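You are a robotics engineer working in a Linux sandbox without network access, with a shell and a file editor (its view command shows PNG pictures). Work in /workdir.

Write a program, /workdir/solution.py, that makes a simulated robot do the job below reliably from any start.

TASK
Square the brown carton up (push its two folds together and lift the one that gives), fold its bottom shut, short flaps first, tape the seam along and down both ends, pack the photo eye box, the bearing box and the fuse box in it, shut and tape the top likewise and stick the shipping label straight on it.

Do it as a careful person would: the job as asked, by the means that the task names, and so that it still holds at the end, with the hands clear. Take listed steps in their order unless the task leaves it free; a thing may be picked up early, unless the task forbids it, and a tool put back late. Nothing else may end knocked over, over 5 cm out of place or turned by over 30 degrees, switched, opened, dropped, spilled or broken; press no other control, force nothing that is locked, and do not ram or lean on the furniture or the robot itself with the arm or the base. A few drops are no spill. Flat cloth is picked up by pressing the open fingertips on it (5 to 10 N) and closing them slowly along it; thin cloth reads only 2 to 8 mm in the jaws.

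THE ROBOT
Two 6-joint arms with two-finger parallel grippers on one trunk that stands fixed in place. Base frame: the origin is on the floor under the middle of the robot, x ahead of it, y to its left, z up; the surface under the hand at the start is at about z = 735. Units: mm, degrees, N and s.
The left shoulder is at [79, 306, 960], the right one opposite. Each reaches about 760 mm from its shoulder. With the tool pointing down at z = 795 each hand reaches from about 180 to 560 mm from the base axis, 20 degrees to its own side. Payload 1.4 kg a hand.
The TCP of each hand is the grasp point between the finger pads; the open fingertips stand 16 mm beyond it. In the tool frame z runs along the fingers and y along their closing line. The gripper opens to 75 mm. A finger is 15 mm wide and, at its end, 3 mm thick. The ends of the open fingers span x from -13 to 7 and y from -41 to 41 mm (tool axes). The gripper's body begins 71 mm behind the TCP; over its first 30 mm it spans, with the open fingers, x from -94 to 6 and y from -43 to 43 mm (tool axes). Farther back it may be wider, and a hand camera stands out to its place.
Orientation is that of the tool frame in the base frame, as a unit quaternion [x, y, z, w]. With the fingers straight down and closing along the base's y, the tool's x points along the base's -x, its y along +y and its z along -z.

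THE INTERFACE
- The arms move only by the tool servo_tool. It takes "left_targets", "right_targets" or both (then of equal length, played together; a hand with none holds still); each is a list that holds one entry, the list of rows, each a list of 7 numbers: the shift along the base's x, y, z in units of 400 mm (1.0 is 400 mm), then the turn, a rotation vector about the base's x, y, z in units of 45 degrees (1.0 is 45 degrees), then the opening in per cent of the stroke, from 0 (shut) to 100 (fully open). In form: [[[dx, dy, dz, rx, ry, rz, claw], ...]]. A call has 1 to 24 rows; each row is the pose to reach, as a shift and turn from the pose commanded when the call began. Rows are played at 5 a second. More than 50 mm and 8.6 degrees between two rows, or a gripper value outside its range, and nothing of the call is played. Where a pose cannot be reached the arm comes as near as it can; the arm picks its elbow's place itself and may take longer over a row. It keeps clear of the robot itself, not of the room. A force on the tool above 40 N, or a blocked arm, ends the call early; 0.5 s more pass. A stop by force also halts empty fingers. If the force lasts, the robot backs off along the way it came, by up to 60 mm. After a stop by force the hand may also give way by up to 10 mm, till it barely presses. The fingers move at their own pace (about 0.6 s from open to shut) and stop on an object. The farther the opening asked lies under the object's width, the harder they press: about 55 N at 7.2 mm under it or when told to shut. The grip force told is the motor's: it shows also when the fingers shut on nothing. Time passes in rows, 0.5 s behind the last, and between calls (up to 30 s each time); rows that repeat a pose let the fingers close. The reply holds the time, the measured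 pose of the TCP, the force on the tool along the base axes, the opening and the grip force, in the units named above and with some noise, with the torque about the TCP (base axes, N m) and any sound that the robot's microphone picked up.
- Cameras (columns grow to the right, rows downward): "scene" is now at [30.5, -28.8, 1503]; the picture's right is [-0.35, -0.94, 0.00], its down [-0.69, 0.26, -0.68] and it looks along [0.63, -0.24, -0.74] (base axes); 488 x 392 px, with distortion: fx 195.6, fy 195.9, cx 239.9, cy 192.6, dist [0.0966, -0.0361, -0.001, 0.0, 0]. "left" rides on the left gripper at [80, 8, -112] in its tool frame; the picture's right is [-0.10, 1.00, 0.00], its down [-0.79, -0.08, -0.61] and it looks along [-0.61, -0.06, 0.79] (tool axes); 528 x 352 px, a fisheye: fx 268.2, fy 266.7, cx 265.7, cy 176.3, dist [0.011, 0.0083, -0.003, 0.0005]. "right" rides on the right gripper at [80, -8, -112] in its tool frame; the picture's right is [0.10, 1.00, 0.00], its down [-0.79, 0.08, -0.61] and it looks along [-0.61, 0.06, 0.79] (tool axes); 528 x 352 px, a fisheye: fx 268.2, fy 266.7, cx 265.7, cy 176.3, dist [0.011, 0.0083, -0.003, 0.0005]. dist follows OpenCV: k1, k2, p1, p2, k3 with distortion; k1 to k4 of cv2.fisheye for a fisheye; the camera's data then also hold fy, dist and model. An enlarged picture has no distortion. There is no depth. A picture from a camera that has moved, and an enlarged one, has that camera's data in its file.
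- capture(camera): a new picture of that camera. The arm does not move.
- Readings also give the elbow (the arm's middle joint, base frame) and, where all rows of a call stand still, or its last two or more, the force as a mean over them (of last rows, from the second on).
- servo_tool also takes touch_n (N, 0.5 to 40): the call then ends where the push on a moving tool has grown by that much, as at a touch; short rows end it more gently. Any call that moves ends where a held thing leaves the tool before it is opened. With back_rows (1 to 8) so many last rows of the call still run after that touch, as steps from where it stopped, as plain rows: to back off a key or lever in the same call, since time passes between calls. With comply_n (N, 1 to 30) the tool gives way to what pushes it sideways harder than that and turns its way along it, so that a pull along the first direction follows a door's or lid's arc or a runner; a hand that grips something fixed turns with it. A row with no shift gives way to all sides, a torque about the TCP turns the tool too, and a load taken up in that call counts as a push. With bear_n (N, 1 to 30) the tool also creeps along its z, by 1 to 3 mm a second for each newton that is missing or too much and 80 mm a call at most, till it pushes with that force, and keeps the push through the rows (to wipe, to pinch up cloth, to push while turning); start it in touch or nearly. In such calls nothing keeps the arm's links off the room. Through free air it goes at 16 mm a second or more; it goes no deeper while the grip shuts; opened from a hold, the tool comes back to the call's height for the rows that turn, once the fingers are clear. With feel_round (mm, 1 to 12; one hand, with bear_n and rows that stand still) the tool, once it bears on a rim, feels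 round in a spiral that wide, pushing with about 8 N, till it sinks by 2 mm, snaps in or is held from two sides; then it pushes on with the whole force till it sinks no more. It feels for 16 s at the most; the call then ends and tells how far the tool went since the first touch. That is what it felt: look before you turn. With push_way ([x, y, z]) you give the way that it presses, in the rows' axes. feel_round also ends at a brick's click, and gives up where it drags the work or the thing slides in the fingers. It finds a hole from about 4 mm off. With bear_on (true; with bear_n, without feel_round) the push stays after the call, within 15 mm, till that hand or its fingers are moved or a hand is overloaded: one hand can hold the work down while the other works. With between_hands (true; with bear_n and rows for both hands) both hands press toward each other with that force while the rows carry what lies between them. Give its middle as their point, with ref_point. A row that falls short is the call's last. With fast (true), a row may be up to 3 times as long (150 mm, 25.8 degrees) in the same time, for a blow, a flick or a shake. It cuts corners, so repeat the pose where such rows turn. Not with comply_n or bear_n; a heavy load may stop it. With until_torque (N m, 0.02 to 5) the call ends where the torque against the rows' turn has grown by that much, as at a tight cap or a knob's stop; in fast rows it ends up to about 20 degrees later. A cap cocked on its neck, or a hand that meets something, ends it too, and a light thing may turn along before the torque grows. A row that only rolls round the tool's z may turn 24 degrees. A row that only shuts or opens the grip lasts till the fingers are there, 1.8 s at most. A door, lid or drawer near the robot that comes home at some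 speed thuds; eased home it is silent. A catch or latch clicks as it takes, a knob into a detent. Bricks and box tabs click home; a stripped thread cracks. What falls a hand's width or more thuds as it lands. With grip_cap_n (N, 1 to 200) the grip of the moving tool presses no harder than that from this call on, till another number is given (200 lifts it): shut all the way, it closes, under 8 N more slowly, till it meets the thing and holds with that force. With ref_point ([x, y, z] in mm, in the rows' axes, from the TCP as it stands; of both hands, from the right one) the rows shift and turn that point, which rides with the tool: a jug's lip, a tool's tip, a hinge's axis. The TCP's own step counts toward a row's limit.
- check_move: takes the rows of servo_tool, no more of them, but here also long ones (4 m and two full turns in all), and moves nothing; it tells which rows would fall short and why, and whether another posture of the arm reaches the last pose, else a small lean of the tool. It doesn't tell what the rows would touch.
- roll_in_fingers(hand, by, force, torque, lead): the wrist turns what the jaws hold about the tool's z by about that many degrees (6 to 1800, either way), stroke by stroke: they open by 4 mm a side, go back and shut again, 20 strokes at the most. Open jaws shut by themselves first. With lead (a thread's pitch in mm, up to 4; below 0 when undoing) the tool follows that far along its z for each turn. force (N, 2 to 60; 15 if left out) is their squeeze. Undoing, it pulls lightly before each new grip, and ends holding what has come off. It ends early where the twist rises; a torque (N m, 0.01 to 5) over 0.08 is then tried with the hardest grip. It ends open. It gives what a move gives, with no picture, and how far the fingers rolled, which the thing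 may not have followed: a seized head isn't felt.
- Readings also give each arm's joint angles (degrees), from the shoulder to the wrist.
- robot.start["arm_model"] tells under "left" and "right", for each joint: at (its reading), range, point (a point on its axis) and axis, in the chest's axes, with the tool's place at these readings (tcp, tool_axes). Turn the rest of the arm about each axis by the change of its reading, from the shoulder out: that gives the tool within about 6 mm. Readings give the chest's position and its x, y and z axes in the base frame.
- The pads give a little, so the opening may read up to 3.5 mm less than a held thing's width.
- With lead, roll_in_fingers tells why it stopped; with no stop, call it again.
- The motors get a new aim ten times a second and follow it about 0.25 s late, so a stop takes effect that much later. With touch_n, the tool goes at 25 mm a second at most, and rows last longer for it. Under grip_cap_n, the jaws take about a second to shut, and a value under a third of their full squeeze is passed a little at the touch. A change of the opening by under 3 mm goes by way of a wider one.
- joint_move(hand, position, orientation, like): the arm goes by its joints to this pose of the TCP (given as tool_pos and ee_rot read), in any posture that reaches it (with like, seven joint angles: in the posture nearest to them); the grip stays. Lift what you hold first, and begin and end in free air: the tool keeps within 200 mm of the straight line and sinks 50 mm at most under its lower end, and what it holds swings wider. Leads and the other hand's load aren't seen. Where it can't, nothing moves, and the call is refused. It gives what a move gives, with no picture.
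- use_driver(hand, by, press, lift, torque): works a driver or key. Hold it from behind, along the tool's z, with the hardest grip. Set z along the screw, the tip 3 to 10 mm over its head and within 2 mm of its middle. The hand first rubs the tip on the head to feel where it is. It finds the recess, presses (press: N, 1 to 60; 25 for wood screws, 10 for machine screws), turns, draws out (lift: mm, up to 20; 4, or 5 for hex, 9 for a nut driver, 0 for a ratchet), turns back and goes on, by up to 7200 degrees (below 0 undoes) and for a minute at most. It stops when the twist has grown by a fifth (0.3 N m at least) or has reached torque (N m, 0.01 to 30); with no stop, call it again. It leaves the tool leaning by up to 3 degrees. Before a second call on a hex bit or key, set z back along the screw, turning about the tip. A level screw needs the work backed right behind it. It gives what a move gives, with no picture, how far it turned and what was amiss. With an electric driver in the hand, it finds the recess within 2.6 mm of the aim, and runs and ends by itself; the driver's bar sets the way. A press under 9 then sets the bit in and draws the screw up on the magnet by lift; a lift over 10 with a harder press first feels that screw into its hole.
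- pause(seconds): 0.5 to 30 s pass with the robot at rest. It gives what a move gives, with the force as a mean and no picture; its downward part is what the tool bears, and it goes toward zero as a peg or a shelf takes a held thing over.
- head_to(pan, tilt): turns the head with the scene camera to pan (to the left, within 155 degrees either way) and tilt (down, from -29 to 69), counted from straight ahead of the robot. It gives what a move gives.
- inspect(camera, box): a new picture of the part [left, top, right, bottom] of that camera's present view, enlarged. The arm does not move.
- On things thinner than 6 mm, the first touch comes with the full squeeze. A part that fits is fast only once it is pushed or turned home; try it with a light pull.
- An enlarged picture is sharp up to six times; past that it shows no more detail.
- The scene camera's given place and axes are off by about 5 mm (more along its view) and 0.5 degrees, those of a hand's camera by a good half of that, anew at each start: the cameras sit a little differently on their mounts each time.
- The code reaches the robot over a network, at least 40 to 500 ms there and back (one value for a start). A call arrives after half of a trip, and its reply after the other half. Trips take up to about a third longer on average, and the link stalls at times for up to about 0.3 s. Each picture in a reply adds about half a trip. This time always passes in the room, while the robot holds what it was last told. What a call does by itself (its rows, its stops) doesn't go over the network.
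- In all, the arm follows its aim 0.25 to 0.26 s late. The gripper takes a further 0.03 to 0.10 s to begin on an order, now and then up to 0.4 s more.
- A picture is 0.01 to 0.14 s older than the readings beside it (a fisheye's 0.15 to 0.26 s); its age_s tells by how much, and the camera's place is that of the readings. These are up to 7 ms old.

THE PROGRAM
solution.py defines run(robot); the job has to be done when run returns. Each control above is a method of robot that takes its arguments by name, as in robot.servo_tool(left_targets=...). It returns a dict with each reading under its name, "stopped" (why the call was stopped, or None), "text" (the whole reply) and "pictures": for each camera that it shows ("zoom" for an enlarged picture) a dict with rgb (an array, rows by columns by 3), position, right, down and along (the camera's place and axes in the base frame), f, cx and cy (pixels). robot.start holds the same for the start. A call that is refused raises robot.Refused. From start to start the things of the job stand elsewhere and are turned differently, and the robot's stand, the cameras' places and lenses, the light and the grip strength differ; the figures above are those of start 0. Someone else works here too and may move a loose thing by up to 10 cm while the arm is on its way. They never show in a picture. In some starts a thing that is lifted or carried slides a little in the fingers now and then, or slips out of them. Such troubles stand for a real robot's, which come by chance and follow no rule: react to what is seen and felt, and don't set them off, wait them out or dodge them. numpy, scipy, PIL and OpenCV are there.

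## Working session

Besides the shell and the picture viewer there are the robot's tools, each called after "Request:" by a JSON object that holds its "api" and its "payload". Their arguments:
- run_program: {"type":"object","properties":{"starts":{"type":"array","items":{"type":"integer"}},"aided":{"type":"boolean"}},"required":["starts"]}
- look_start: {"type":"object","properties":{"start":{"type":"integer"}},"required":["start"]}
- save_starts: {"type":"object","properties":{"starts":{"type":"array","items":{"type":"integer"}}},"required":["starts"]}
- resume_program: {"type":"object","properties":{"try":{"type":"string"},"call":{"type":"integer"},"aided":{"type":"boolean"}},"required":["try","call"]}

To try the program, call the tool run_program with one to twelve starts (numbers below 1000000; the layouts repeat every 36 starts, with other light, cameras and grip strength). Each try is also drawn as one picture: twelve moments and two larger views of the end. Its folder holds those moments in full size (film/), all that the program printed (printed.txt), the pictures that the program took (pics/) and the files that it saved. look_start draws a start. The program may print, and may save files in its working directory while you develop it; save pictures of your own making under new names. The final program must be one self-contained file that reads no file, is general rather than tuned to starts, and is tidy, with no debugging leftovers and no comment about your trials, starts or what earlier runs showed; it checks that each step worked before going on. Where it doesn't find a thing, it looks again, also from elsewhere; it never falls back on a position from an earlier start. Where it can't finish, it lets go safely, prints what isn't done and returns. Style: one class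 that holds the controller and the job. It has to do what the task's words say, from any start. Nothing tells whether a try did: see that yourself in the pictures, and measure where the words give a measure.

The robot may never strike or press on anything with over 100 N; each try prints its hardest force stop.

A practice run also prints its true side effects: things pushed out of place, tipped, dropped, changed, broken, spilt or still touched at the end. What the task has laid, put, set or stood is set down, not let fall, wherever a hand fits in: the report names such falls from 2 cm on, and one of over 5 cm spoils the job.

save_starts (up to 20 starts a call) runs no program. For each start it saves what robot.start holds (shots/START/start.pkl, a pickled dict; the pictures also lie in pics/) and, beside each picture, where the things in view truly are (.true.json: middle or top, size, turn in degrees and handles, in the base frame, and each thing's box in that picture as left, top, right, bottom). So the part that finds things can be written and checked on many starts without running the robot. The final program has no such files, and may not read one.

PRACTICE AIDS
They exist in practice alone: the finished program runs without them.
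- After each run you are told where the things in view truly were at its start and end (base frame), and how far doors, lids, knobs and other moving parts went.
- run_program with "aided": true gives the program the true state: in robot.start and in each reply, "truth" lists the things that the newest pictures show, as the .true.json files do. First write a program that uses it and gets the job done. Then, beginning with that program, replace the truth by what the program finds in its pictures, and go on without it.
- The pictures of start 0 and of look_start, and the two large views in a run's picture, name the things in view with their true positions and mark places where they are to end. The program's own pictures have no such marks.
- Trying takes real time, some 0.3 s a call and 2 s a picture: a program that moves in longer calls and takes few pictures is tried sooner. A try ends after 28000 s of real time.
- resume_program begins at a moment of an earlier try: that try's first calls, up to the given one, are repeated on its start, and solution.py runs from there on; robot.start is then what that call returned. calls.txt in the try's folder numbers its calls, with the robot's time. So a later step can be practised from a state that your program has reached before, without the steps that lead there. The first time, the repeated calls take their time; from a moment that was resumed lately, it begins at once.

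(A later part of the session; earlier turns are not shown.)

```bash
cd /workdir && cat src/g_job.py
```

```text
    # ------------------------------------------------------------ handling

    def retry(self, work, *arguments, tries=3):
        """Does a piece of work; if it fails, the hands let go and it begins again."""
        before = self.doubt
        try:
            for left in range(tries, 0, -1):
                try:
                    return work(*arguments)
                except (RuntimeError, self.robot.Refused):
                    self.doubt = 3.
                    self.let_go()
                    if left == 1:
                        raise
        finally:
            self.doubt = before

    def let_go(self):
        """Puts back what the hands hold, and takes them clear. A hand that can't move yet is tried again after the other."""
        carton, low = self.blocks(['carton']), [*SIDE]
        for hand in low * 2:
            if self.opening(hand) < 1.5:
                self.loads[hand] = EMPTY
            tip = self.tip(hand)
            over = [corners[7, 2] + 45 - tip[2, 3] for corners in carton if gap(origin(tip), corners) < 10]
            width = 0 if self.loads[hand].weight else min(75, self.opening(hand) + 12)
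            if hand in low:
                with suppress(RuntimeError, self.robot.Refused):
                    self.follow({hand: way(shift(z=np.array([0, max(60 * (tip[2, 3] < 1000), *over, 0)])) @ tip, width)})
                    low.remove(hand)
        for hand in sorted(SIDE, key=lambda hand: self.loads[hand].weight):
            with suppress(RuntimeError, self.robot.Refused):
                if self.loads[hand].weight:
                    self.put_back(hand)
                self.stand_back(hands=[hand])
        self.cap = FIRM

    def grasp(self, hand, name, phases, grip):
        """Picks up a box or the gun. Its home is kept till it is set down."""
        box = self.boxes.get(name)
        width = box.wide if box else HANDLE
        self.approach({hand: phases})
        offset = self.confirm(hand, name)
        _, down, shut, lift = (moved(offset, whole) for whole in phases)
        self.follow({hand: down})
        offset = self.trim(hand, part(down, [-1]), 1, 4) if 5 < length(self.miss(hand, down)) < 14 else shift()
        if length(self.miss(hand, down)) > 9:
            raise RuntimeError(f'the hand did not get round the {name}')
        self.cap = GENTLE if box else FIRM
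        self.follow({hand: moved(offset, shut)}, hold=5)
        if not -6 < self.opening(hand) - width < 12:
            if box and abs(self.opening(hand) - box.high) < 4:
                self.boxes[name] = on_its_side(box)
            raise RuntimeError(f'the {name} is not in the fingers')
        place = self.places.pop(name)
        homeward = on_table(*self.homes.setdefault(name, place)) @ inverse(on_table(*place))
        back = homeward @ np.concatenate([lift.poses[::-1], shut.poses]) @ inverse(grip)
        if not box:
            grip = grip @ nudge(six_of(inverse(shut.poses[-1]) @ self.tip(hand)) * (1, 0, 1, 0, 1, 0))
            self.seated = self.hand_view(hand)
        self.loads[hand] = box_load(box, grip) if box else gun_load(grip)
        self.returns[hand] = name, back, grip, down.widths[0]
        self.follow({hand: lift})
        if self.opening(hand) < width - 6:
            raise RuntimeError(f'the {name} slipped')

    def put_back(self, hand):
        """Sets down what the hand holds at that thing's home."""
        name, back, grip, width = self.returns[hand]
        if name not in BOXES:
            self.approach({hand: [way(back[0] @ grip)]})
            grip = self.gun_seat()[0]
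        self.set_down(hand, name, leaving(back @ grip, width), self.homes[name])

    def set_down(self, hand, name, phases, place=None):
        """Sets down what the hand holds; place is where that then lies on the table. A box that catches is tried to each side."""
        width, meant = self.opening(hand), phases
        self.approach({hand: [part(phases[0], slice(-2))]})
        offset = self.trim(hand, part(phases[0], [-3]), X + Y, 3)
        for aside in (0, 8, -8):
            phases = [moved(shift(*aside * meant[0].poses[-1, :2, 0]) @ offset, whole) for whole in meant]
            self.follow({hand: part(phases[0], slice(-3 if aside else -2, None))}, 10, 2)
            miss = origin(self.tip(hand)) - origin(meant[0].poses[-1])
            if miss[2] < 11 or name not in BOXES:
                break
        if self.opening(hand) < width / 2:
            raise RuntimeError(f'the {name} slipped')
        if miss[2] > 42 or length(miss[:2]) > 30:
            raise RuntimeError(f'the {name} does not go down')
        self.loads[hand] = EMPTY
        del self.homes[name]
        if place is not None:
            self.places[name] = place
        self.phase({hand: phases}, 1, hold=3)
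        self.phase({hand: phases}, 2, 22, 0)
        self.cap = FIRM

    def clutter(self, name, frames):
        """The cost of a thing's lying at these frames, for what is near it and the table's edges."""
        balls, radius = floor_balls(bounds(self.shape_of(name)) * (1, 1.5 if name in BOXES else 1, 1))
        edge = np.minimum(frames[..., 0, 3] - self.near, self.left - frames[..., 1, 3]).min(-1) - 45
        return self.hindrance(carry(frames, balls), radius, np.inf) + dread(edge, 8)

    def shift_box(self, name, drawback):
        """Carries a box to the spot on the table with the least drawback; if no hand gets round it, it is only pushed free."""
        self.stand_back()
        for other in {name} | set(BOXES) & set(self.places):
            self.refind(other)
        box, options = self.boxes[name], []
        grips = box_grips(box)
        with self.reaching_for(name) as start:
            picks = [self.effort([(hand, picking(box, grip))], start) for hand, grip in grips]
            for k in np.argsort(picks)[:4]:
                hand, grip = grips[k]

                def cost(spots):
                    return (self.effort([(hand, putting(box, grip))], spots) + self.clutter(name, on_table(*spots.T)[:, None])
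                            + drawback(spots) + length(spots[:, :2] - HANDY) / 100)
                if picks[k] < 12:
                    spot, total = search(cost, (self.near + 110, 100, start[2]), (90, 130, 120), 120)
                    options.append((total + picks[k], k, spot, self.plan(hand, picking(box, grip), start),
                                    self.plan(hand, putting(box, grip), spot)))
        if not options:
            return self.push_box(name)
        _, k, spot, pick, put = options[self.choose([option[0] for option in options])]
        hand, grip = grips[k]
        self.grasp(hand, name, pick, grip)
        self.set_down(hand, name, put, spot)

    def push_box(self, name):
        """Pushes a box to where a hand gets round it."""
        box, options = self.boxes[name], []
        with self.reaching_for(name) as start:
            for direction in range(0, 360, 90):
                spots = start + np.outer(range(30, 151, 20), (cos(start[2] + direction), sin(start[2] + direction), 0))
                picks = [self.effort([(hand, picking(box, grip))], spots) for hand, grip in box_grips(box)]
                gains = (np.min(picks, 0).clip(0, 30) + length(spots - start) / 40 + length(spots[:, :2] - HANDY) / 40
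                         + self.clutter(name, between(start, spots, (.4, .7, 1))))
                for hand in SIDE:
                    costs = gains + self.effort([(hand, pushing(box, direction))], start, spots)
                    options.append((costs.min(), hand, direction, spots[costs.argmin()]))
            _, hand, direction, spot = options[self.choose([option[0] for option in options])]
            phases = self.plan(hand, pushing(box, direction), start, spot)
        self.approach({hand: [urged(phases[0], 1)]}, 12)
        self.places[name] = spot

    def facing(self, yaw):
        """The carton's place, with that one of its two like directions that is nearer to yaw."""
        x, y, now = self.places['carton']
        self.places['carton'] = np.array([x, y, yaw + wrap(now - yaw, 180)])
        return self.places['carton']

    def slide(self, goal):
        """Slides the folded carton toward a place, with a fingertip of each hand on it."""
        start, hull = self.places['carton'], bounds(self.shape)
        points = block(np.linspace(hull[0, 0] + 28, hull[7, 0] - 28, 5), np.linspace(hull[0, 1] + 28, hull[7, 1] - 28, 4), [0])
        actions, choices = [sliding(x, y) for x, y, _ in points], []
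        apart = length(points[:, None] - points)
        lopsided = length((points[:, None] + points)[..., :2] / 2 - hull.mean(0)[:2])
        for share in np.array((1, .6, .3)) * min(1, 40 / (abs(goal[2] - start[2]) + .1)):
            stop = start + share * (goal - start)
            left, right = (np.array([self.rate(hand, action, start, stop).min() for action in actions]) for hand in SIDE)
            leftward = (lambda ys: ys[:, None] - ys)(carry(between(start, stop, [.5])[0], points)[:, 1])
            costs = left[:, None] + right + dread(apart - 60, 40) + dread(leftward - 110, 20) + lopsided / 12 + 12 * (1 - share)
            choices.append((costs.min(), share, stop, np.unravel_index(costs.argmin(), costs.shape)))
        _, _, stop, chosen = min(choices)
        self.approach({hand: [urged(*self.plan(hand, actions[k], start, stop), 2.3)] for hand, k in zip(SIDE, chosen)}, 14)
        self.places['carton'] = stop

    def drag(self, hand, name, phases, width, goal):
        """Pinches a part of a thing that is so wide, and takes the thing along to goal."""
        plans = {hand: phases}
        self.approach(plans)
        self.cap = GENTLE
        self.phase(plans, 1, hold=5)
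        if self.opening(hand) < 1 or abs(self.opening(hand) - width) > 6:
            raise RuntimeError(f'the {name} is not in the fingers')
        self.follow({hand: urged(phases[2], 1.5)}, 12, 2)
        self.places[name] = goal
        self.phase(plans, 3, hold=3)
        self.cap = FIRM
        self.phase(plans, 4, 25, 0)

    def haul(self, goal, by_flap):
        """Takes the standing carton toward a place: between both hands, or by a long flap if that is allowed and easier."""
        start, action = self.places['carton'], dragging(self.middle)
        stops = np.vstack([goal, *(start + share * (goal - start) + block((0, -30), (0, -45, 45), [0]) for share in (.75, .5, .3))])
        motions = [shoving(int(-start[2] // 90) + k, self.middle) for k in (0, 1)]
        costs = [self.effort(self.both(tipping, *motion), start, stops) + dread(48 - abs(stops[:, 2] - start[2]), 4) for motion in motions]
        costs += [self.effort([(hand, action)], start, stops) + 4 for hand in SIDE if by_flap]
        costs += self.crowding(bounds(self.shape), start, stops) + 16 * labour(goal - stops) / labour(goal - start)
        means, k = divmod(self.choose(costs.ravel()), len(stops))
        if means < len(motions):
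            self.squeeze(motions[means], stops[k], self.shape, friction=1)
        else:
            hand = [*SIDE][means - len(motions)]
            self.drag(hand, 'carton', self.plan(hand, action, start, stops[k]), BOARD, stops[k])

    def tow_gun(self, drawback):
        """Draws the tape gun to the spot with the least drawback, and looks where it has got to."""
        action = towing()
        with self.reaching_for('tape gun') as start:
            def cost(spots):
                return (self.effort([('right', action)], start, spots) + drawback(spots)
                        + self.clutter('tape gun', between(start, spots, (.5, 1))))
            spot = search(cost, start, (60, 60, 14))[0]
            phases = self.plan('right', action, start, spot)
        self.approach({'right': [part(phases[0], [0])]})
        self.confirm('right', 'tape gun')
        self.gun_home = start if self.gun_home is None else self.gun_home
        self.drag('right', 'tape gun', phases, HANDLE, spot)
        self.stand_back(PARKED, ['right'])
        self.refind('tape gun')

    def squeeze(self, motion, goal, shape, friction=0):
        """Both hands squeeze the carton, carry out a motion that leaves it at goal in this shape, and let go."""
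        plans = {hand: self.plan(hand, action, self.places['carton'], goal) for hand, action in self.both(tipping, *motion)}
        self.approach(plans)
        self.phase(plans, 1, 8, 2)
        if self.span() < 2 * motion[1] - 25:
            raise RuntimeError('the carton is not between the hands')
        self.follow({hand: urged(phases[2], friction) for hand, phases in plans.items()}, 15)
        self.places['carton'], self.shape = goal, shape
        self.phase(plans, 3, 12, 0)

    def passages(self, goals, boxes):
        """The first stops of the carton's two ways to these places, straight and by the near edge, and the ways' costs."""
        start, hull = self.places['carton'], bounds(self.shape)
        corners = np.where((goals[:, :1] > start[0]) == (1, 0, 0), start, goals)
        roundabout = self.crowding(hull, start, corners, boxes) + self.crowding(hull, corners, goals, boxes)
        return np.array([goals, corners]), np.array([self.crowding(hull, start, goals, boxes), roundabout])

    def bring(self, works, yaw, wishes=lambda places, boxes: 0, by_flap=True):
        """Moves the carton, and boxes that are in the way, till works cost little; it is to point about at yaw."""
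        def cost(places, boxes=3):
            return (self.effort(works, places, boxes=boxes) + wishes(places, boxes) + self.passages(places, boxes)[1].min(0)
                    + dread(50 - abs(places[:, 2] - yaw), 3))
        seeds = block(range(320, 501, 45), range(-240, 61, 60), (yaw - 13, yaw + 5))
        goal = np.array([*self.places['carton'][:2], yaw])
        for content in range(2, 12):
            start = self.places['carton']
            goal, least = search(cost, np.vstack([goal, start, seeds]), np.array((40, 45, 13)), 60, 5)
            if cost(start[None])[0] < least + content:
                goal = start
            total, blame = cost(goal[None], np.inf)[0], {}
            for name in set(BOXES) & set(self.places):
                place = self.places.pop(name)
                blame[name], self.places[name] = total - cost(goal[None], np.inf)[0], place
            stops, costs = self.passages(goal[None], 3)
            stop = stops[costs.argmin(), 0]
            if max([0, *blame.values()]) > 4 + content:
                with suppress(RuntimeError, self.robot.Refused):
                    self.retry(self.shift_box, max(blame, key=blame.get), self.intrusion(works, stop, goal), tries=2)
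            elif goal is start:
                return
            elif self.corner < 10:
                self.slide(stop)
            else:
                self.haul(stop, by_flap)
            self.measure()

    def intrusion(self, works, stop, goal):
        """The drawback of a box at any spots, for the carton's way by stop to goal and for the hands at their works there."""
        floor, radius = floor_balls(bounds(self.shape))
        frames = between([self.places['carton'], stop], [stop, goal], (.5, .75, 1))
        balls = [(middle, radius) for middle in carry(frames, floor).reshape(-1, 3)]
        for hand, action, *load in works:
            whole = chain(action[self.rate(hand, action, goal, None, *load, boxes=0).argmin()][1])
            for middles in hand_balls(on_table(*goal) @ whole.poses, whole.widths, np.vstack([FINGER_BALLS, HAND_BALLS])):
                balls += zip(middles, np.r_[FINGER_BALLS[:, 3], HAND_BALLS[:, 3]])
        low = np.array([(*middle[:2], radius) for middle, radius in balls if middle[2] - radius < TABLE + 60])
        return lambda spots: dread((length(spots[:, None, :2] - low[:, :2]) - low[:, 2]).min(1) - 55, 20)

    def tip_over(self, motion, earlier, later, next_works):
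        """Gives the carton a quarter turn, from one shape into another and to where the next works cost little."""
        if self.measure(earlier, later):
            return
        start, works, hull = self.places['carton'], self.both(tipping, *motion), bounds(earlier + later)
        goal = search(lambda places: self.effort(works, start, places) + self.effort(next_works, places, boxes=3)
                      + self.crowding(hull, start, places), start, (35, 45, 8))[0]
        self.squeeze(motion, goal, later)
        if self.measure(later, earlier):
            raise RuntimeError('the carton did not turn over')

    # ------------------------------------------------------------ the steps

    def both(self, action, *arguments):
        return [(hand, action(hand, *arguments)) for hand in SIDE]

    def span(self):
        return length(origin(self.tip('left')) - origin(self.tip('right')))

    def clear_table(self):
        """Takes the boxes to the left, where the standing carton will not shut them in."""
        for name in [*BOXES] * 2:
            if name not in self.places or self.places[name][1] < 0:
                self.shift_box(name, lambda spots: dread(spots[:, 1] - 20, 35))

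    def square_up(self):
        """Opens the carton and holds it beyond square, for so long that it springs back to square."""
        for height in (8.5, 10, 7, 9.3, 7.8, 11, 8.5):
            self.measure_corner()
            if 88.5 < self.corner < 98:
                return
            if self.corner < 10:
                self.shape = lying_shape(FLAT)
                self.bring(self.both(squaring, 'right', FLAT) + self.both(tipping, *STAND_UP), -90,
                           lambda places, boxes: self.hindrance(carry(on_table(*places.T), SWEEP)[:, None], 8, boxes))
            pusher = 'right' if self.corner < 90 else 'left'
            corner = min(self.corner, 180 - self.corner)
            plans = {hand: self.plan(hand, action) for hand, action in self.both(squaring, pusher, corner, height)}
            self.approach(plans)
            if corner > 10:
                self.follow({hand: chain(phases[2:5]) for hand, phases in plans.items()}, 20, 0)
            elif not self.break_open(plans):
                continue
            self.shape = lying_shape(80)
            self.phase(plans, 5, 12, 2)
            self.phase(plans, 6, 25, 0)
            self.phase({pusher: plans[pusher]}, 7, 10)
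            self.reading = self.robot.pause(seconds=WALL_HOLD if pusher == 'right' else .5)
            self.phase({pusher: plans[pusher]}, 8, 18, 0)
        raise RuntimeError('the carton does not stay square')

    def break_open(self, plans):
        """Pushes the folds of the folded carton together and lifts one. If it does not give, the hands leave it."""
        self.phase(plans, 1, 4, 3)
        for hand in SIDE:
            if abs(self.tip(hand)[2, 3] - TABLE) < 6:
                self.touches[hand].append(self.bent_joints(hand))
                self.fit_arm(hand)
        self.follow({'left': plans['left'][2], 'right': part(plans['right'][0], [-1])}, 6)
        rise = self.trim('right', plans['right'][2], Z, .9)
        self.follow({'left': part(plans['left'][3], [0]), 'right': moved(rise, part(plans['right'][3], [0]))}, 10, 2)
        flat = self.span()
        if flat > CARTON_LENGTH + CARTON_WIDTH - 12:
            self.follow({'left': plans['left'][3], 'right': moved(rise, plans['right'][3])}, 10, 2)
            self.phase(plans, 4, 6, 3)
            if 8 < flat - self.span() < 40:
                return True
            self.follow({hand: part(chain(phases[:5]), [14, 12, 10, 8, 6]) for hand, phases in plans.items()}, 15)
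        self.follow({hand: part(chain(phases[:5]), [4, 3, 1, 0]) for hand, phases in plans.items()}, 15)
        return False

    def stand_up(self):
        self.tip_over(STAND_UP, lying_shape(self.corner), standing(UPSIDE_DOWN), self.both(creasing, UPSIDE_DOWN))

    def lay_on_end(self):
        self.facing(0)
        self.tip_over(LAY_ON_END, standing(UPSIDE_DOWN, SHUT, SHUT), ON_END, self.both(tipping, *SET_UPRIGHT))

    def set_upright(self):
        self.tip_over(SET_UPRIGHT, ON_END, standing(UPRIGHT), [])
        self.middle = UPRIGHT

    def fold_short_flaps(self):
        """The hands take turns: one creases its flap while the other holds the carton."""
        self.facing(-90)
        states = [*itertools.product((0, SPRUNG, 90), repeat=2)] if self.doubt else [OPEN]
        rests = states[self.measure(*(standing(self.middle, state) for state in states))]
        works = [(hand, creasing(hand, self.middle, rest)) for hand, rest in zip(SIDE, rests)]
        self.bring(works, -90)
        plans = {hand: self.plan(hand, action) for hand, action in works}
        self.approach(plans)
        for hand, hold in ('left', plans['right'][1]), ('right', plans['left'][3]):
            self.phase({'right': plans['right']}, 1 if hand == 'left' else 2)
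            self.follow({hand: plans[hand][3], OTHER[hand]: against(hold, plans[hand][3])}, 15)
            if length(self.miss(hand, plans[hand][3])) > 22:
                raise RuntimeError('a short flap does not fold')
        self.reading = self.robot.pause(seconds=FLAP_HOLD)
        self.phase(plans, 4, 20, 0)
        if self.measure(standing(self.middle, SHUT), standing(self.middle)):
            raise RuntimeError('the short flaps stay up')

    def choose_gun_grip(self):
        """The hand's pose on the gun, the phases of taking it, and their cost."""
        action = arming()
        with self.reaching_for('tape gun') as place:
            costs = self.rate('right', action, place)
        best = self.choose(costs)
        return gun_grip(*GUN_GRIPS[best][1][:2]), [moved(on_table(*place), whole) for whole in action[best][1]], costs.min()

    def fetch_gun(self):
        """Looks for the tape gun, and draws it nearer if the hand cannot take it well where it lies."""
        self.stand_back(PARKED, ['right'])
        self.refind('tape gun')
        for content in (6, 12, 20):
            start = self.places['tape gun']
            if self.choose_gun_grip()[2] < content:
                return
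            self.tow_gun(lambda spots: self.effort([('right', arming())], spots) * 2 + labour(spots - start) / 2)
        raise RuntimeError('the tape gun is out of reach')

    def return_gun(self):
        for _ in range(4):
            if self.gun_home is None:
                return
            self.stand_back(PARKED, ['right'])
            self.refind('tape gun')
            if labour(self.places['tape gun'] - self.gun_home) < .5:
                return
            self.tow_gun(lambda spots: 25 * labour(spots - self.gun_home))
        raise RuntimeError('the tape gun is not back in its place')

    def tape_shut(self):
        """Folds the long flaps, holds them with the left hand and tapes them with the right."""
        self.facing(0)
        states = [*itertools.product((0, SPRUNG), repeat=2), SHUT] if self.doubt else [OPEN]
        rests = states[self.measure(*(standing(self.middle, SHUT, state) for state in states))]
        self.fetch_gun()
        grip, low = self.choose_gun_grip()[0], 40 if self.doubt else 42
        seam, side = holding(self.middle)
        folds = [(hand, folding(hand, self.middle, rest)) for hand, rest in zip(SIDE, rests)]
        works = folds + [('left', seam), ('left', side), ('right', taping(self.middle, grip, low), gun_load(grip))]
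        works += self.both(tipping, *LAY_ON_END) * (self.middle == UPSIDE_DOWN)
        self.bring(works, 10, by_flap=not any(rests))
        seam, side = self.plan('left', side if rests == SHUT else seam), self.plan('left', side)
        if rests == SHUT:
            self.approach({'left': seam}, 15)
        else:
            self.fold_long_flaps({hand: self.plan(hand, action) for hand, action in folds}, seam[0])
        whole = self.roll_tape(self.start_tape(self.take_gun(low), seam[0]), seam, side)
        self.stand_back(hands=['left'])
        self.put_back('right')
        self.measure()
        if not whole or self.tape_cover() < .8:
            raise RuntimeError('the seam is not taped in one piece')

    def fold_long_flaps(self, plans, hold):
        """Both hands fold a flap; then the left one goes on to hold both down."""
        self.approach(plans)
        self.phase(plans, 1, 9, 2)
        if max(length(self.miss(hand, plans[hand][1]) * (1, 1, 1.7)) for hand in SIDE) > 28:
            raise RuntimeError('the long flaps do not shut')
        self.shape = standing(self.middle, SHUT, SHUT)
        self.reading = self.robot.pause(seconds=8.)
        self.follow({'left': chain([plans['left'][2], hold])}, 15, 2)
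        if abs(self.miss('left', hold)[2] - 3) > 8:
            raise RuntimeError('the long flaps do not lie flat')
        self.phase({'right': plans['right']}, 2, 22, 0)

    def take_gun(self, low):
        """Takes the gun behind the carton and gives the phases of taping; if it slides far in the fingers, it is taken anew."""
        for _ in range(3):
            grip, pick, _ = self.choose_gun_grip()
            self.grasp('right', 'tape gun', pick, grip)
            self.approach({'right': self.plan('right', taping(self.middle, grip, low), load=self.loads['right'])})
            grip, seen = self.gun_seat()
            action = taping(self.middle, grip, low)
            if seen and self.effort([('right', action, self.loads['right'])], self.places['carton']) < 40:
                return self.plan('right', action, load=self.loads['right'])
            self.put_back('right')
            self.stand_back(PARKED, ['right'])
            self.refind('tape gun')
        raise RuntimeError('the tape gun slides in the fingers')

    def start_tape(self, tape, hold):
        """Rolls the tape up the far wall; where it is not heard to run, a little to the side. Gives the phases for that line."""
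        across = direct(on_table(*self.places['carton']), Y)
        for aside, harder in (0, 1), (-17, 1.2), (0, 1.5), (17, 1.2):
            line = behind, far_wall, *_ = [moved(shift(*aside * across), whole) for whole in tape]
            offset = self.trim('right', part(behind, [-1]), 1, 6)
            if self.roll(moved(offset, far_wall._replace(forces=harder * far_wall.forces)), hold)[-1:] == ['rip']:
                return line
            if length(self.miss('right', far_wall)) > 25:
                self.roll(part(behind, [-1, 0]), hold)
                raise RuntimeError('the roller does not meet the wall')
            self.roll(part(far_wall, [-1])._replace(forces=0 * Z[None]), hold)
        raise RuntimeError('the tape does not stick')

    def roll_tape(self, tape, seam, side):
        """Runs the gun on and cuts the tape; the left hand gives way once that holds the flaps. Tells if it ran in one piece."""
        behind, _, far_edge, first_part, second_part, near_edge, near_wall, cut, away = tape
        heard = self.roll(far_edge, seam[0])
        if self.miss('right', far_edge) @ (X - Z) > 9:
            first_part = moved(self.trim('right', part(far_edge, [-1]), 1, 8), first_part)
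        heard += self.roll(first_part, seam[0])
        if heard[-1:] != ['rip'] or length(self.miss('right', first_part)) > 28:
            self.roll(part(behind, [0]), seam[0])
            raise RuntimeError('the tape does not run')
        self.follow({'left': chain([seam[1], side[0]])}, 15)
        heard += self.roll(second_part, side[0])
        on_wall = self.roll(near_edge, side[0])
        whole = 'snap' not in heard + on_wall
        on_wall += self.roll(near_wall, side[0])
        whole = whole and 'rip' in on_wall and (self.doubt or 'snap' not in on_wall)
        for k in range(len(cut.poses)):
            if on_wall[-1:] != ['snap']:
                on_wall += self.roll(part(cut, [k]), side[0])
        self.follow({'right': away, 'left': side[1]}, 20)
        return whole

    def roll(self, tape, hold):
        """The gun follows a way while the left hand holds the carton against it. Gives the sounds of the tape."""
        if length(self.miss('left', hold)) > 32:
            raise RuntimeError('the left hand has slipped off the carton')
        self.heard = ''
        self.follow({'right': tape, 'left': against(hold, tape)}, 11)
        return re.findall('rip|snap', self.heard)
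```

```bash
cd /workdir && cat src/d_ways.py
```

```text
# ---------------------------------------------------------------- room for the arms
# What is in the way is a list of blocks, each given by its eight corners.

def pairs(*balls):
    return [(x, side * y, z, radius, side * opens) for x, y, z, radius, opens in balls for side in (1, -1)]


# Balls round a hand: middle, radius and the share of the opening that they move by.
FINGER_BALLS = np.array(pairs((-3, 1, -4, 4, .5), (-12, 1, -36, 7, .5)))
HAND_BALLS = np.array(pairs((-15, 13, -74, 13, .5), (-66, 13, -76, 13, .5), (-3, 17, -72, 9, .5), (-4, 33, -99, 10, 0),
                            (-84, 33, -99, 10, 0), (-78, 20, -135, 16, 0))
                      + [(-44, 0, -135, 34, 0), (-44, 0, -182, 36, 0), (80, 0, -128, 18, 0), (35, 0, -145, 8, 0)])
HAND_BLOCKS = [block((-30, 7), (-12, 12), (-50, 0)), block((-94, 6), (-45, 45), (-220, -70)),
               block((0, 98), (-18, 18), (-150, -110))]
TRUNK_FRONT = 170.
TRUNK = [block((-85, 125), (-415, 415), (600, 895)), block((-85, TRUNK_FRONT), (-436, 436), (600, 862)),
         block((-70, 50), (-60, 60), (895, 1600)),
         block((15, 122), (255, 345), (895, 1000)), block((15, 122), (-345, -255), (895, 1000))]
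UPPER_ARM_BLOCK = block((-45, 45), (-45, 45), (0, UPPER_ARM + 40))
HULLS = {'label': [block((-34, 86), (-61, 61), (0, FEEDER_HEIGHT + 4)), block((-58, -34), (-39, 39), (0, FEEDER_HEIGHT + 4))],
         'tape gun': [block((-153, -10), (-30, -6), (0, 47)), block((-16, 165), (-63, 62), (0, 58))],
         'leaflet': [carry(LEAFLET_FACE, block((0, 295), (-215, 215), (-80, 5)))]}

# What a hand holds: its weight, its centre of gravity, the point that it presses with, and balls round it.
Load = namedtuple('Load', 'weight centre point balls')
EMPTY = Load(0., 0 * Z, 0 * Z, np.empty((0, 5)))


def load_of(grip, weight, centre, point, balls):
    """A load from a thing's own points and the hand's pose on it."""
    balls = np.array(balls, float)
    centre, point, *middles = carry(inverse(grip), np.vstack([centre, point, balls[:, :3]]))
    return Load(weight, centre, point, np.column_stack([middles, balls[:, 3], 0 * balls[:, 3]]))


def bounds(shape):
    corners = np.concatenate([corners for _, corners in shape])
    return block(*zip(corners.min(0), corners.max(0)))


def floor_balls(hull):
    """Balls that fill the ground under a block."""
    radius = min(25, *(hull[7] - hull[0])[:2] / 2)
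    xs, ys = (np.linspace(low + radius, high - radius, 1 + int((high - low) / 2 / radius))
              for low, high in zip(hull[0, :2], hull[7, :2]))
    return block(xs, ys, [radius]), radius


def hand_balls(poses, widths, balls):
    return carry(poses, balls[:, :3] + np.multiply.outer(widths, np.outer(balls[:, 4], Y)))


def gap(points, corners):
    """How far points are from a block; negative inside it."""
    edges = corners[[4, 2, 1]] - corners[0]
    axes = edges / length(edges)[:, None]
    local = axes @ points.reshape(-1, 3).T - (axes @ corners.mean(0))[:, None]
    beyond = abs(local) - length(edges)[:, None] / 2
    outside = np.sqrt((np.maximum(beyond, 0) ** 2).sum(0))
    return (outside + np.minimum(beyond.max(0), 0)).reshape(points.shape[:-1])


def dread(margin, scale):
    """The cost of a margin: 20 where none is left, and rising evenly from a little beyond that."""
    short = -margin / scale
    return 20 * np.exp(np.minimum(short, 1)) * np.maximum(short, 1)


def labour(moves):
    """The cost of the carton's moves."""
    return abs(moves) @ (1 / 70, 1 / 70, 1 / 25)


def search(cost, start, spread, count=70, rounds=5):
    """Random search round one start or several; cost takes a stack of values. Gives the best values and their cost."""
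    random = np.random.default_rng(0)
    trials = np.atleast_2d(start).astype(float)
    best, costs = trials[:0], []
    for k in range(rounds + 1):
        best, costs = np.vstack([best, trials]), np.r_[costs, cost(trials)]
        best, costs = best[np.argsort(costs)[:4]], np.sort(costs)[:4]
        trials = best[random.integers(len(best), size=count)] + random.normal(size=(count, len(spread))) * spread / 1.9 ** k
    return best[0], costs[0]


# ---------------------------------------------------------------- ways of a hand
# Each point of a way has a pose, an opening, the force to exert, and the share of the carton's move
# that is done by then. An action is a list of options, each a cost and the ways of its phases.
# Actions are given in the frame of the thing that they work on.

Way = namedtuple('Way', 'poses widths forces shares')
MIRROR = np.diag([1., -1, 1, 1])
ACROSS = turn(Z, 90)                                 # brings the hands to the carton's short walls


def way(poses, widths=0., forces=0 * Z, shares=0.):
    count = np.broadcast_shapes((1,), poses.shape[:-2], np.shape(widths), np.shape(forces)[:-1], np.shape(shares))
    return Way(np.broadcast_to(poses, count + (4, 4)), np.broadcast_to(widths, count),
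               np.broadcast_to(forces, count + (3,)), np.broadcast_to(shares, count))


def chain(ways):
    return Way(*map(np.concatenate, zip(*ways)))


def part(whole, index):
    return Way(*(field[index] for field in whole))


def split(whole, *cuts):
    return [part(whole, slice(first, last)) for first, last in zip((0, *cuts), (*cuts, None))]


def moved(frame, whole):
    return whole._replace(poses=frame @ whole.poses, forces=direct(frame, whole.forces))


def urged(whole, force):
    """A way with a force against friction added where it takes a thing along."""
    steps = np.diff(origin(whole.poses), axis=0) * (np.diff(whole.shares) > 0)[:, None]
    return whole._replace(forces=whole.forces + force * np.vstack([0 * Z, steps / (length(steps)[:, None] + 1e-9)]))


def against(hold, other):
    """A hand stays where its way ends, and holds the carton against the other hand's way."""
    return way(hold.poses[-1], hold.widths[-1], hold.forces[-1] - .8 * other.forces * (X + Y))


def sided(hand, whole):
    """A way that is given for the left side, on this hand's side."""
    return whole if hand == 'left' else moved(MIRROR, whole._replace(poses=whole.poses @ MIRROR))


def between(start, goal, shares):
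    """Frames on the table, these shares of the way from one place to another."""
    start, goal = np.asarray(start)[..., None, :], np.asarray(goal)[..., None, :]
    return on_table(*np.moveaxis(start + np.asarray(shares)[:, None] * (goal - start), -1, 0))


def columns(*rows):
    return np.array(rows, float).T


def vectors(x, y, z):
    return np.stack(np.broadcast_arrays(x, y, z), -1)


def aim(azimuth, tilt, roll=0):
    """Fingers that point down, tilted toward azimuth; without roll the camera is under them."""
    return turn(Z, azimuth) @ turn(Y, -tilt) @ DOWN @ turn(Z, roll)


def styles(*choices):
    """Each choice maps its values to their costs."""
    for style in itertools.product(*choices):
        yield sum(choice[value] for choice, value in zip(choices, style)), style


def clear_of(blocks, action, scale=3, most=40):
    """The options of an action in which the hand itself keeps clear of these blocks."""
    options = []
    for cost, phases in action:
        whole = chain(phases)
        balls = hand_balls(whole.poses, whole.widths, HAND_BALLS)
        cost += sum(dread((gap(balls, corners) - HAND_BALLS[:, 3]).min(), scale) for corners in blocks) / 4
        if cost < most:
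            options.append((cost, phases))
    return options


def touching(points, forces, shares=0.):
    """Shut fingertips, held in any way, go to these points."""
    return [(cost, [way(shift(*np.transpose(points)) @ aim(*style), 0, forces, shares)])
            for cost, style in styles(dict.fromkeys(range(0, 360, 30), 0), {20: 0, 40: 1, 50: 3}, {0: 0, 75: 1, -75: 1})
            if style[1] < 45 or style[2]]


def sliding(x, y):
    """Presses on the folded carton and takes it along."""
    rise, push, shares = columns((50, 0, 0), (5, 0, 0), (0, 2, 0), (0, 6, 0), *((0, 6, k / 6) for k in range(1, 7)),
                                 (0, 6, 1), (0, 6, 1), (3, 0, 1), (50, 0, 1))
    return touching(vectors(x, y, 9 + rise), np.outer(-push, Z), shares)


def dragging(middle):
    """Pinches a standing long flap and takes the carton along."""
    rise, width, shares = columns((60, 30, 0), (0, 30, 0), (0, 0, 0), *((0, 0, k / 10) for k in range(1, 11)),
                                  (0, 30, 1), (60, 30, 1))
    action = []
    for cost, (flap, roll, lean, x) in styles({0: 0, 180: 0}, {0: 0, 180: 0}, {15: 0, -15: 0, 0: 0, 30: 1, -30: 1, 42: 3, -42: 3},
                                              {0: 0, 55: 1, -55: 1}):
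        poses = turn(Z, flap) @ shift(x, -CARTON_WIDTH / 2 - BOARD / 2, middle + 92 + rise) @ aim(roll, lean)
        action.append((cost, split(way(poses, width, shares=shares), 2, 3, 13, 14)))
    return action


# Points of the wall that leans out while the lying carton is bent beyond square.
SWEEP = carry(shift(-CARTON_LENGTH / 2) @ turn(Y, 43), block((-40, -75, -110), np.linspace(-120, 120, 5), [0]))


def squaring(hand, pusher, corner, height=8.5):
    """One hand stays at the lower fold; the other pushes the far fold up, over to its stop and lets it spring back.

    The folded carton gives only if shut fingertips push at the very hinge, at about this height.
    Once it has risen, they open and take the fold between them.
    """
    folded = corner < 10
    if folded:
        angle, push = columns(*[(FLAT, 0)] * 5, (FLAT, 4), (FLAT, 9), (FLAT, 14), (FLAT, 19), (3, 22), (6, 22), (10, 22),
                              (15, 21), (20, 19), (26, 15), (32, 10), (38, 6), (45, 4), (60, 3), (75, 3), (90, 3.5),
                              (102, 4), (112, 4))
    else:
        angle = np.r_[[corner] * 4, np.linspace(corner, 112, 19)]
        push = np.interp(angle - corner, (0, 20), (0, 4)) / sin(np.clip(angle, 30, 90))
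    angle = np.r_[angle, 112, 112, 120, 126, 132, 137, 125, 112, 100, 88, 75, 60, 60]
    push = np.r_[push, 4.7, 4.7, [4.] * 4, [0.] * 7]
    out, up = CARTON_LENGTH / 2 + 148 * cos(angle), height - 5.6 + 148 * sin(angle)
    slope = np.r_[bearing(out + 107.5, up - 1.5)[:23], [70] * 13]
    forces, width = vectors(0, -push * cos(slope), -push * sin(slope)), 0
    if hand == pusher:
        tilt = np.interp(angle, (0, 60, 90, 150), (28, 43, 43, 15))
        width = np.interp(np.arange(36), (17, 19), (0 if folded else 16, 16))
        out[[0, 1, 2, 3, 4, -1]] += 22, 22, 22, 14, -2, 30
        up[:4] += (70, 0, 1 - height, 0) if folded else (70, 20, 20, 12)
        up[-3:] += 16, 42, 75
        forces[8:23, 2] += .5
    else:
        tilt, forces = np.interp(angle, (45, 105), (28, 50))[:25], forces[:25]
        out, up = np.r_[[130] * 3, 119, 110, [107.5] * 18, 170, 220], np.r_[70, 9, 1, [1.5] * 20, 15, 70]
        forces[3:, 2], forces[23:] = -1, 0
    forces[2, 2] = -2.5 * folded
    action = []
    for cost, (azimuth, least, roll) in styles({0: 0, 15: .5, -15: .5, 30: 2, -30: 2, 45: 5},
                                               {0: 0, 40: 2} if hand == pusher else {0: 0, 40: 1, 50: 3}, {90: 0, -90: 0}):
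        whole = way(shift(0, out, up) @ aim(azimuth - 90, np.maximum(tilt, least), roll), width, forces)
        action.append((cost, split(moved(ACROSS, sided(hand, whole)), 2, 3, 5, 9, 16, 23, 25, 29)))
    return action


def tipping(hand, frame, half, before, after, quarters=1):
    """Open fingertips squeeze the carton's middle, take it along and tip it away from the robot, by a quarter turn or none.

    half is its half width between the hands, before and after are the heights of its middle.
    """
    angles = np.linspace(0, 90, 13)
    heights = 9 + before * cos(angles) + after * sin(angles) if quarters else before + 0 * angles
    out, up, angle, push = columns((45, before + 45, 15, 0), (18, before, 0, 0), (2, before, 0, 0), (1, before, 0, 7),
                                   *((1, height, .92 * a, 7) for a, height in zip(angles, heights)),
                                   (1, after, 83, 7), (1, after, 83, 0), (30, after + 5, 70, 0), (50, after + 70, 55, 0))
    forces = vectors(0, -push, .7 * quarters * (push > 0))
    shares = np.r_[[0] * 4, angles / 90, [1] * 4]
    action = []
    for cost, (cone, first, roll) in styles({34: 0, 44: 1, 54: 4}, dict.fromkeys((30, 15, 45, 60, 0), 0), {90: 0, -90: 0}):
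        poses = shift(0, half + out, up) @ turn(Y, first + (angle if quarters else 45)) @ aim(cone - 90, 90, roll)
        action.append((cost, split(moved(frame, sided(hand, way(poses, 48, forces, shares))), 2, 4, 18)))
    return action


# The quarter turns: the frame, the half width between the hands, and the heights of the carton's middle.
STAND_UP = ACROSS, CARTON_LENGTH / 2 + BOARD, CARTON_WIDTH / 2 + BOARD, UPSIDE_DOWN
LAY_ON_END = shift(), CARTON_WIDTH / 2 + BOARD, UPSIDE_DOWN, CARTON_LENGTH / 2 + BOARD
SET_UPRIGHT = shift(), CARTON_WIDTH / 2 + BOARD, CARTON_LENGTH / 2 + BOARD, UPRIGHT


def shoving(quarters, middle):
    """The motion that only takes the standing carton along, by the walls that face the hands when it is turned so."""
    return turn(Z, 90 * quarters), (CARTON_WIDTH, CARTON_LENGTH)[quarters % 2] / 2 + BOARD, middle, middle, 0


def flap_point(half, hinge, angle, radius, off):
    """The y and z of a point outside the left flap, and the way into that flap."""
    inward = vectors(0, -cos(angle), -sin(angle))
    return (half - radius * sin(angle) + (BOARD + off) * cos(angle),
            hinge + radius * cos(angle) + (BOARD + off) * sin(angle), inward)


def creasing(hand, middle, rest=0):
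    """One finger folds a short flap in, and the other pinches it against its wall, so that it stays level.

    Before that the right hand backs the wall under its flap, for the left hand's turn.
    """
    backing = [(0, -10, 10), (0, -10, 1), (0, -10, 10)] if hand == 'right' else [(0, 56, 10)] * 3
    angle, radius, off = columns((0, 96, 35), (0, 56, 10), *backing, (0, 56, 10),
                                 *((a, 56 - a / 26, 1.5) for a in (0, 10, 20, 35, 50, 70, 90, 110, 120, 130, 140, 150, 162)),
                                 *((a, 52, 6.5) for a in (140, 125, 110, 90, 70, 50)), (50, 52, 45))
    tilt, back = np.interp(angle, (0, 90, 140), (28, 22, 16)), off > 2
    y, z, inward = flap_point(CARTON_LENGTH / 2, middle + HALF_HEIGHTS[1], angle, radius, off)
    pinch = (CARTON_LENGTH / 2 - y + 1.9 + 8 * (angle < 145)) / cos(tilt)
    width = np.minimum(75, pinch + (75 - pinch) * np.interp(angle, (110, 140), (1, 0)) + 10 * back)
    forces = inward * (np.interp(angle - rest, (0, 20, 90), (0, 4.6, 4)) * (angle < 145) * ~back)[:, None]
    finger = shift(0, y, z) @ turn(X, -tilt) @ shift(y=width / 2 + 1.5)
    action = [(cost, split(moved(ACROSS, sided(hand, way(shift(x) @ finger @ aim(0, lean, roll), width, forces))), 2, 4, 6, 19))
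              for cost, (lean, roll, x) in styles({8: 0, -5: 0, 20: 1, 32: 3}, {0: 0, 180: 0}, {-35: 0, -15: 0, 10: 0, 35: 0, 55: 1})]
    return clear_of([corners for _, corners in placed(shift(z=middle), carton_shape())[1::6]], action, most=6)


def folding(hand, middle, rest=0):
    """Shut fingertips fold a long flap down from where it rests, and later leave it.

    They push just as hard as it resists; otherwise they would slide down to its hinge.
    """
    angle, radius, off = columns((0, 85, 50), (0, 55, 10), *((a, 55, 3) for a in (0, 7, 14, 22, 30, 40, 40, 50, 60, 70, 80)),
                                 (90, 53, 2), (60, 55, 12), (30, 70, 40))
    push = np.interp(angle - min(rest, SPRUNG), (0, 20, 50, 90), (0, 8.2, 7.8, 7.2)) * (off < 5)
    y, z, inward = flap_point(CARTON_WIDTH / 2, middle + HALF_HEIGHTS[0], angle, radius, off)
    return [(cost, split(sided(hand, way(shift(0, y, z) @ aim(azimuth - 90, tilt, roll), 0, inward * push[:, None])), 2, 14))
            for cost, (azimuth, tilt, roll) in styles({0: 0, 20: .5, -20: .5, 40: 2}, {38: 0, 50: 1}, {90: 0, -90: 0})]


def holding(middle):
    """The left hand holds both long flaps down, at first on the seam and then beside it."""
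    top = middle + HALF_HEIGHTS[0] + BOARD
    y, z, push = columns((30, 70, 0), (17, 50, 0), (8, 35, 3), (0, 20, 6), (-5, 8, 9), (-5, 0, 15), (19, 14, 0))
    seam = [(cost, split(way(shift(-45, y, top + z) @ aim(azimuth, tilt, roll), 41, np.outer(-push, Z)), 6))
            for cost, (azimuth, tilt, roll) in styles({-48: 0, -38: .5, -28: 2, -58: 2}, {40: 0, 47: 2, 30: 2}, {0: 0})]
    x, y, z, push = columns((-40, 75, 30, 0), (0, 57, 10, 0), (0, 57, 0, 2.5), (0, 57, 0, 2.5), (0, 57, 0, 14),
                            (0, 57, 8, 0), (0, 110, 70, 0))
    side = [(cost, split(way(shift(x, y, top + z) @ aim(azimuth, tilt, roll), 0, np.outer(-push, Z)), 5))
            for cost, (azimuth, tilt, roll) in styles({-65: 0, -80: 0, -50: 2}, {48: 0, 40: 2}, {0: 0, 45: .5, -45: .5})]
    return seam, side


def gun_grip(tilt, x, side=0):
    """The hand's pose on the handle of the tape gun. If it leans to the side, the gun turns with it as the fingers shut."""
    return shift(x, -18, -2) @ turn(X, -side) @ aim(0, tilt) @ shift(z=TIP)


def slid(grip, pitch, rise):
    """A grip on the gun after that has turned and sunk in the fingers."""
    return shift(z=rise) @ grip @ shift(z=-TIP) @ turn(Y, -pitch) @ shift(z=TIP)


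GUN_GRIPS = list(styles({21: 0, 27: 2, 33: 5}, {-43: 0, -60: 4}, {0: 0, 7: 2}))


def gun_load(grip):
    return load_of(grip, 4.5, (10, -3, -3), ROLLER, [(38, 8.5, 0, 56), (*ROLLER, 28), (-135, -18, 0, 20), (-80, -18, 0, 20)])


def taping(middle, grip, low):
    """The roller goes up the far wall, along the seam and down the near wall, where the blade cuts.

    It presses on the walls and the top, and hardly at all round the edges; the tape breaks if that stretch is long.
    Each row holds the roller's x and z, the slope of the handle, and the forces along x and downward.
    The slope low keeps the blade off the near wall.
    """
    wall, top = CARTON_LENGTH / 2 + BOARD + ROLLER_RADIUS, BOARD + ROLLER_RADIUS + 2
    first, last = (-49, -46) if middle == UPRIGHT else (-58, -52)
    behind = [(wall + 24, 25, 70, 0, 0), (wall + 14, first, 76, 0, 0)]
    far_wall = [(wall, first, 76, -2, 0), *((wall - 3, z, 76, -6, 0) for z in (first, first, -28, -9, -9))]
    far_edge = [(wall, -9, 76, -1, 0), (wall, 5, 74, -1, 0), (119, 18, 72, -.5, 0), (107, top + 1, 70, -.5, 0), (97, top, 70, -.5, .7)]
    first_part = [(96, top, 70, -.8, 4), (95, top, 70, -.8, 8), (95, top, 70, -.8, 8), (58, top, 70, -.5, 9)]
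    second_part = [(20, top, 65, 0, 9), (-40, top, 55, 0, 9), (-80, top, 47, 0, 8), (-98, top, 45, 0, 7), (-98, top, 45, 0, 7),
                   (-101, top, 45, 0, 1), (-120, 19, 43, 0, 0), (-131, 4, 43, 0, 0)]
    near_edge = [(-129, -14, low, 0, .4), (-wall, -17, low, 2, .4), (-wall, -20, low, 5.5, .4), (-wall, -23, low, 5.5, .4)]
    near_wall = [(-wall, z, low, 5.5, 1) for z in (-33, last)]
    cut = [*((-wall, last, handle, 2.5, 1) for handle in (50, 55, 60)), (-wall, last, 64, 3.5, 1), (-wall, last + 6, 70, 3.5, 1)]
    away = [(-140, last - 4, 52, 0, 0), (-150, -38, 51, 0, 0), (-150, 25, 51, 0, 0)]

    def phase(rows):
        x, z, handle, push, press = columns(*rows)
        poses = shift(x, 0, middle + HALF_HEIGHTS[0] + z) @ turn(Y, handle) @ turn(X, 90) @ shift(*-ROLLER) @ grip
        return way(poses, 0, vectors(push, 0, -press))
    return [(0, [*map(phase, (behind, far_wall, far_edge, first_part, second_part, near_edge, near_wall, cut, away))])]


def towing():
    """Pinches the end of the gun's handle and draws the gun over the table."""
    rise, width, shares = columns((45, 52, 0), (0, 52, 0), (0, 0, 0), *((0, 0, k / 10) for k in range(1, 11)), (0, 52, 1), (45, 52, 1))
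    return [(cost, split(way(shift(z=GUN_REST + rise) @ gun_grip(*style), width, shares=shares), 2, 3, 13, 14))
            for cost, style in styles({20: 0, 33: 0, 47: 0}, {-95: 0, -125: 1}, {0: 0, 7: 2})]


def taking(grip, width, rise=80):
    """The phases in which a hand comes down on a thing, shuts and lifts it."""
    return split(way(shift(z=np.array([rise, rise / 2, 0, 0, 6, rise])) @ grip, (width, width, width, 0, 0, 0)), 1, 3, 4)


def leaving(poses, width):
    """The phases in which a hand sets a thing down along these poses, opens and goes back."""
    forces = np.outer(np.arange(len(poses)) == len(poses) - 1, -1.5 * Z)
    return [way(poses, 0, forces), way(poses[-1], width), way(poses[-2::-1], width)]


def arming():
    return [(cost, taking(shift(z=GUN_REST) @ gun_grip(*style), 52, 100)) for cost, style in GUN_GRIPS]


def box_grip(box, lean, x):
    return shift(x, 0, box.high - 16) @ aim(0, lean)


def box_grips(box):
    return [(hand, box_grip(box, lean, 0)) for hand in SIDE for lean in (0, 15, 30, 44, -15, -30, -44)]


def box_load(box, grip):
    balls = [(side * (box.long - box.wide) / 2, 0, box.high / 2, box.wide / 2) for side in (1, -1)]
    return load_of(grip, box.weight, Z * box.high / 2, 0 * Z, balls)


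def picking(box, grip, askew=True):
    """Where the hand does not reach otherwise, it may take the box askew; that will not do for packing it."""
    yaws = dict.fromkeys(range(0, 360, 90 if box.long == box.wide else 180), 0)
    skews, sides = ({0: 0, 20: 4, -20: 4}, {0: 0, 10: 3, -10: 3}) if askew else ({0: 0}, {0: 0})
    action = []
    for cost, (yaw, skew, side) in styles(yaws, skews, sides):
        pose = turn(Z, yaw + skew) @ shift(z=box.high / 2) @ turn(X, side) @ shift(z=-box.high / 2) @ grip
        action.append((cost, taking(pose, min(75, box.wide + 22 + abs(skew) / 2))))
    return action


def pushing(box, direction):
    """Open fingertips push a box at the middle of a side, or reach over it and pull."""
    half = (box.wide if direction % 180 else box.long) / 2
    back, up, shares = columns((19, 85, 0), (19, 11, 0), *((6, 11, k / 6) for k in range(7)), (19, 11, 1), (19, 85, 1))
    action = []
    for cost, (side, (tilt, roll)) in styles({0: 0, 22: 1, -22: 1},
                                             {(25, 0): 0, (42, 0): 0, (5, 180): 0, (25, 180): 0, (-18, 180): 1, (-35, 180): 3}):
        x = -half - back + (box.high - 11) * min(0, sin(tilt) / cos(tilt))
        action.append((cost, [way(turn(Z, direction) @ shift(x, 0, up) @ turn(X, side) @ aim(0, tilt, roll), 22, shares=shares)]))
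    return action


def putting(box, grip):
    return [(0, leaving(shift(z=np.array([70, 10, 0])) @ grip, box.wide + 16))]


def packing(box, grip):
    """Lowers a box to its berth, leaning toward the carton's middle to keep the fingers off the wall.

    It must lie out of reach of the short flaps when these are creased.
    """
    free = CARTON_LENGTH / 2 - 2 - np.sqrt(FLAP ** 2 - (2 * HALF_HEIGHTS[1] - box.high) ** 2) - box.long / 2
    x, y = np.clip(box.berth[0], -abs(free), abs(free)), box.berth[1]
    up, inside, eased = columns((200, .3, 1), (150, .4, .6), (100, .7, .2), (55, 1, 0), (14, 1, 0), (0, 1, 0))
    action = []
    for cost, (yaw, side, (ease_x, ease_y)) in styles({0: 0, 180: 0}, {13: 0, 18: .5}, {
            (0, 0): 0, (25, 0): 1, (-25, 0): 1, (0, 22): 1, (0, -22): 1}):
        poses = (shift(x, y * inside, 2 * BOARD + box.wide / 2 * sin(side) + up) @ turn(Y, ease_x * eased)
                 @ turn(X, np.sign(y) * side * inside + ease_y * eased) @ turn(Z, yaw) @ grip)
        action.append((cost, leaving(poses, box.wide + 8)))
    walls = [carry(turn(Z, 90 * k), block((half, 400), (-400, 400), (0, UPRIGHT + HALF_HEIGHTS[0] + FLAP)))
             for k, half in enumerate((CARTON_LENGTH / 2, CARTON_WIDTH / 2) * 2)]
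    return clear_of(walls[1::2], clear_of(walls[::2], action, 7, 5), 2, 9)


def label_grip(slant, roll):
    """A level pinch, about the point where it holds the label."""
    return turn(Z, slant) @ aim(0, 90, roll)


def peeling(grip):
    x, z, width = columns((-110, 60, 34), (-92, 10, 34), (-67, 0, 34), (-43, -1, 34), (-43, -1, 0), (-47, 15, 0), (-67, 45, 0),
                          (-117, 100, 0))
    return [(0, split(way(shift(x, 0, FEEDER_HEIGHT + z) @ turn(Y, 20) @ grip, width), 1, 4, 5))]


def sticking(frame, grip):
    """Lays the label's far end down and then, when that is held, the end in the fingers."""
    x, z, width = columns((-19, 95, 0), (-21, 50, 0), (-35, 30, 0), (-42, 9, 0), (-42, 9, 10), (-73, 15, 10), (-85, 40, 10))
    return [(cost, split(way(frame @ shift(x, 0, z) @ turn(Y, pitch) @ grip, width), 1, 3, 4, 5))
            for cost, (pitch,) in styles({23: 0, 33: 1.5, 43: 4})]


def pinning(frame):
    """Holds the label's far end down, and later leaves it."""
    z, push = columns((60, 0), (15, 0), (0, 5), (0, 5), (60, 0))
    return [(cost, split(whole, 4)) for cost, (whole,) in touching(carry(frame, vectors(45, 0, z)), np.outer(-push, Z))]


def dabbing(frame):
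    """Presses the label on, spot by spot; rubbing would drag the carton."""
    spots = [(45, 0), (15, 0), (-15, 0), (-45, 0)]
    x, y, z, push = columns((*spots[0], 60, 0), *((*spot, z, push) for spot in spots for z, push in ((12, 0), (0, 6), (0, 6), (12, 0))),
                            (*spots[-1], 60, 0))
    return touching(carry(frame, vectors(x, y, z)), np.outer(-push, Z))
```

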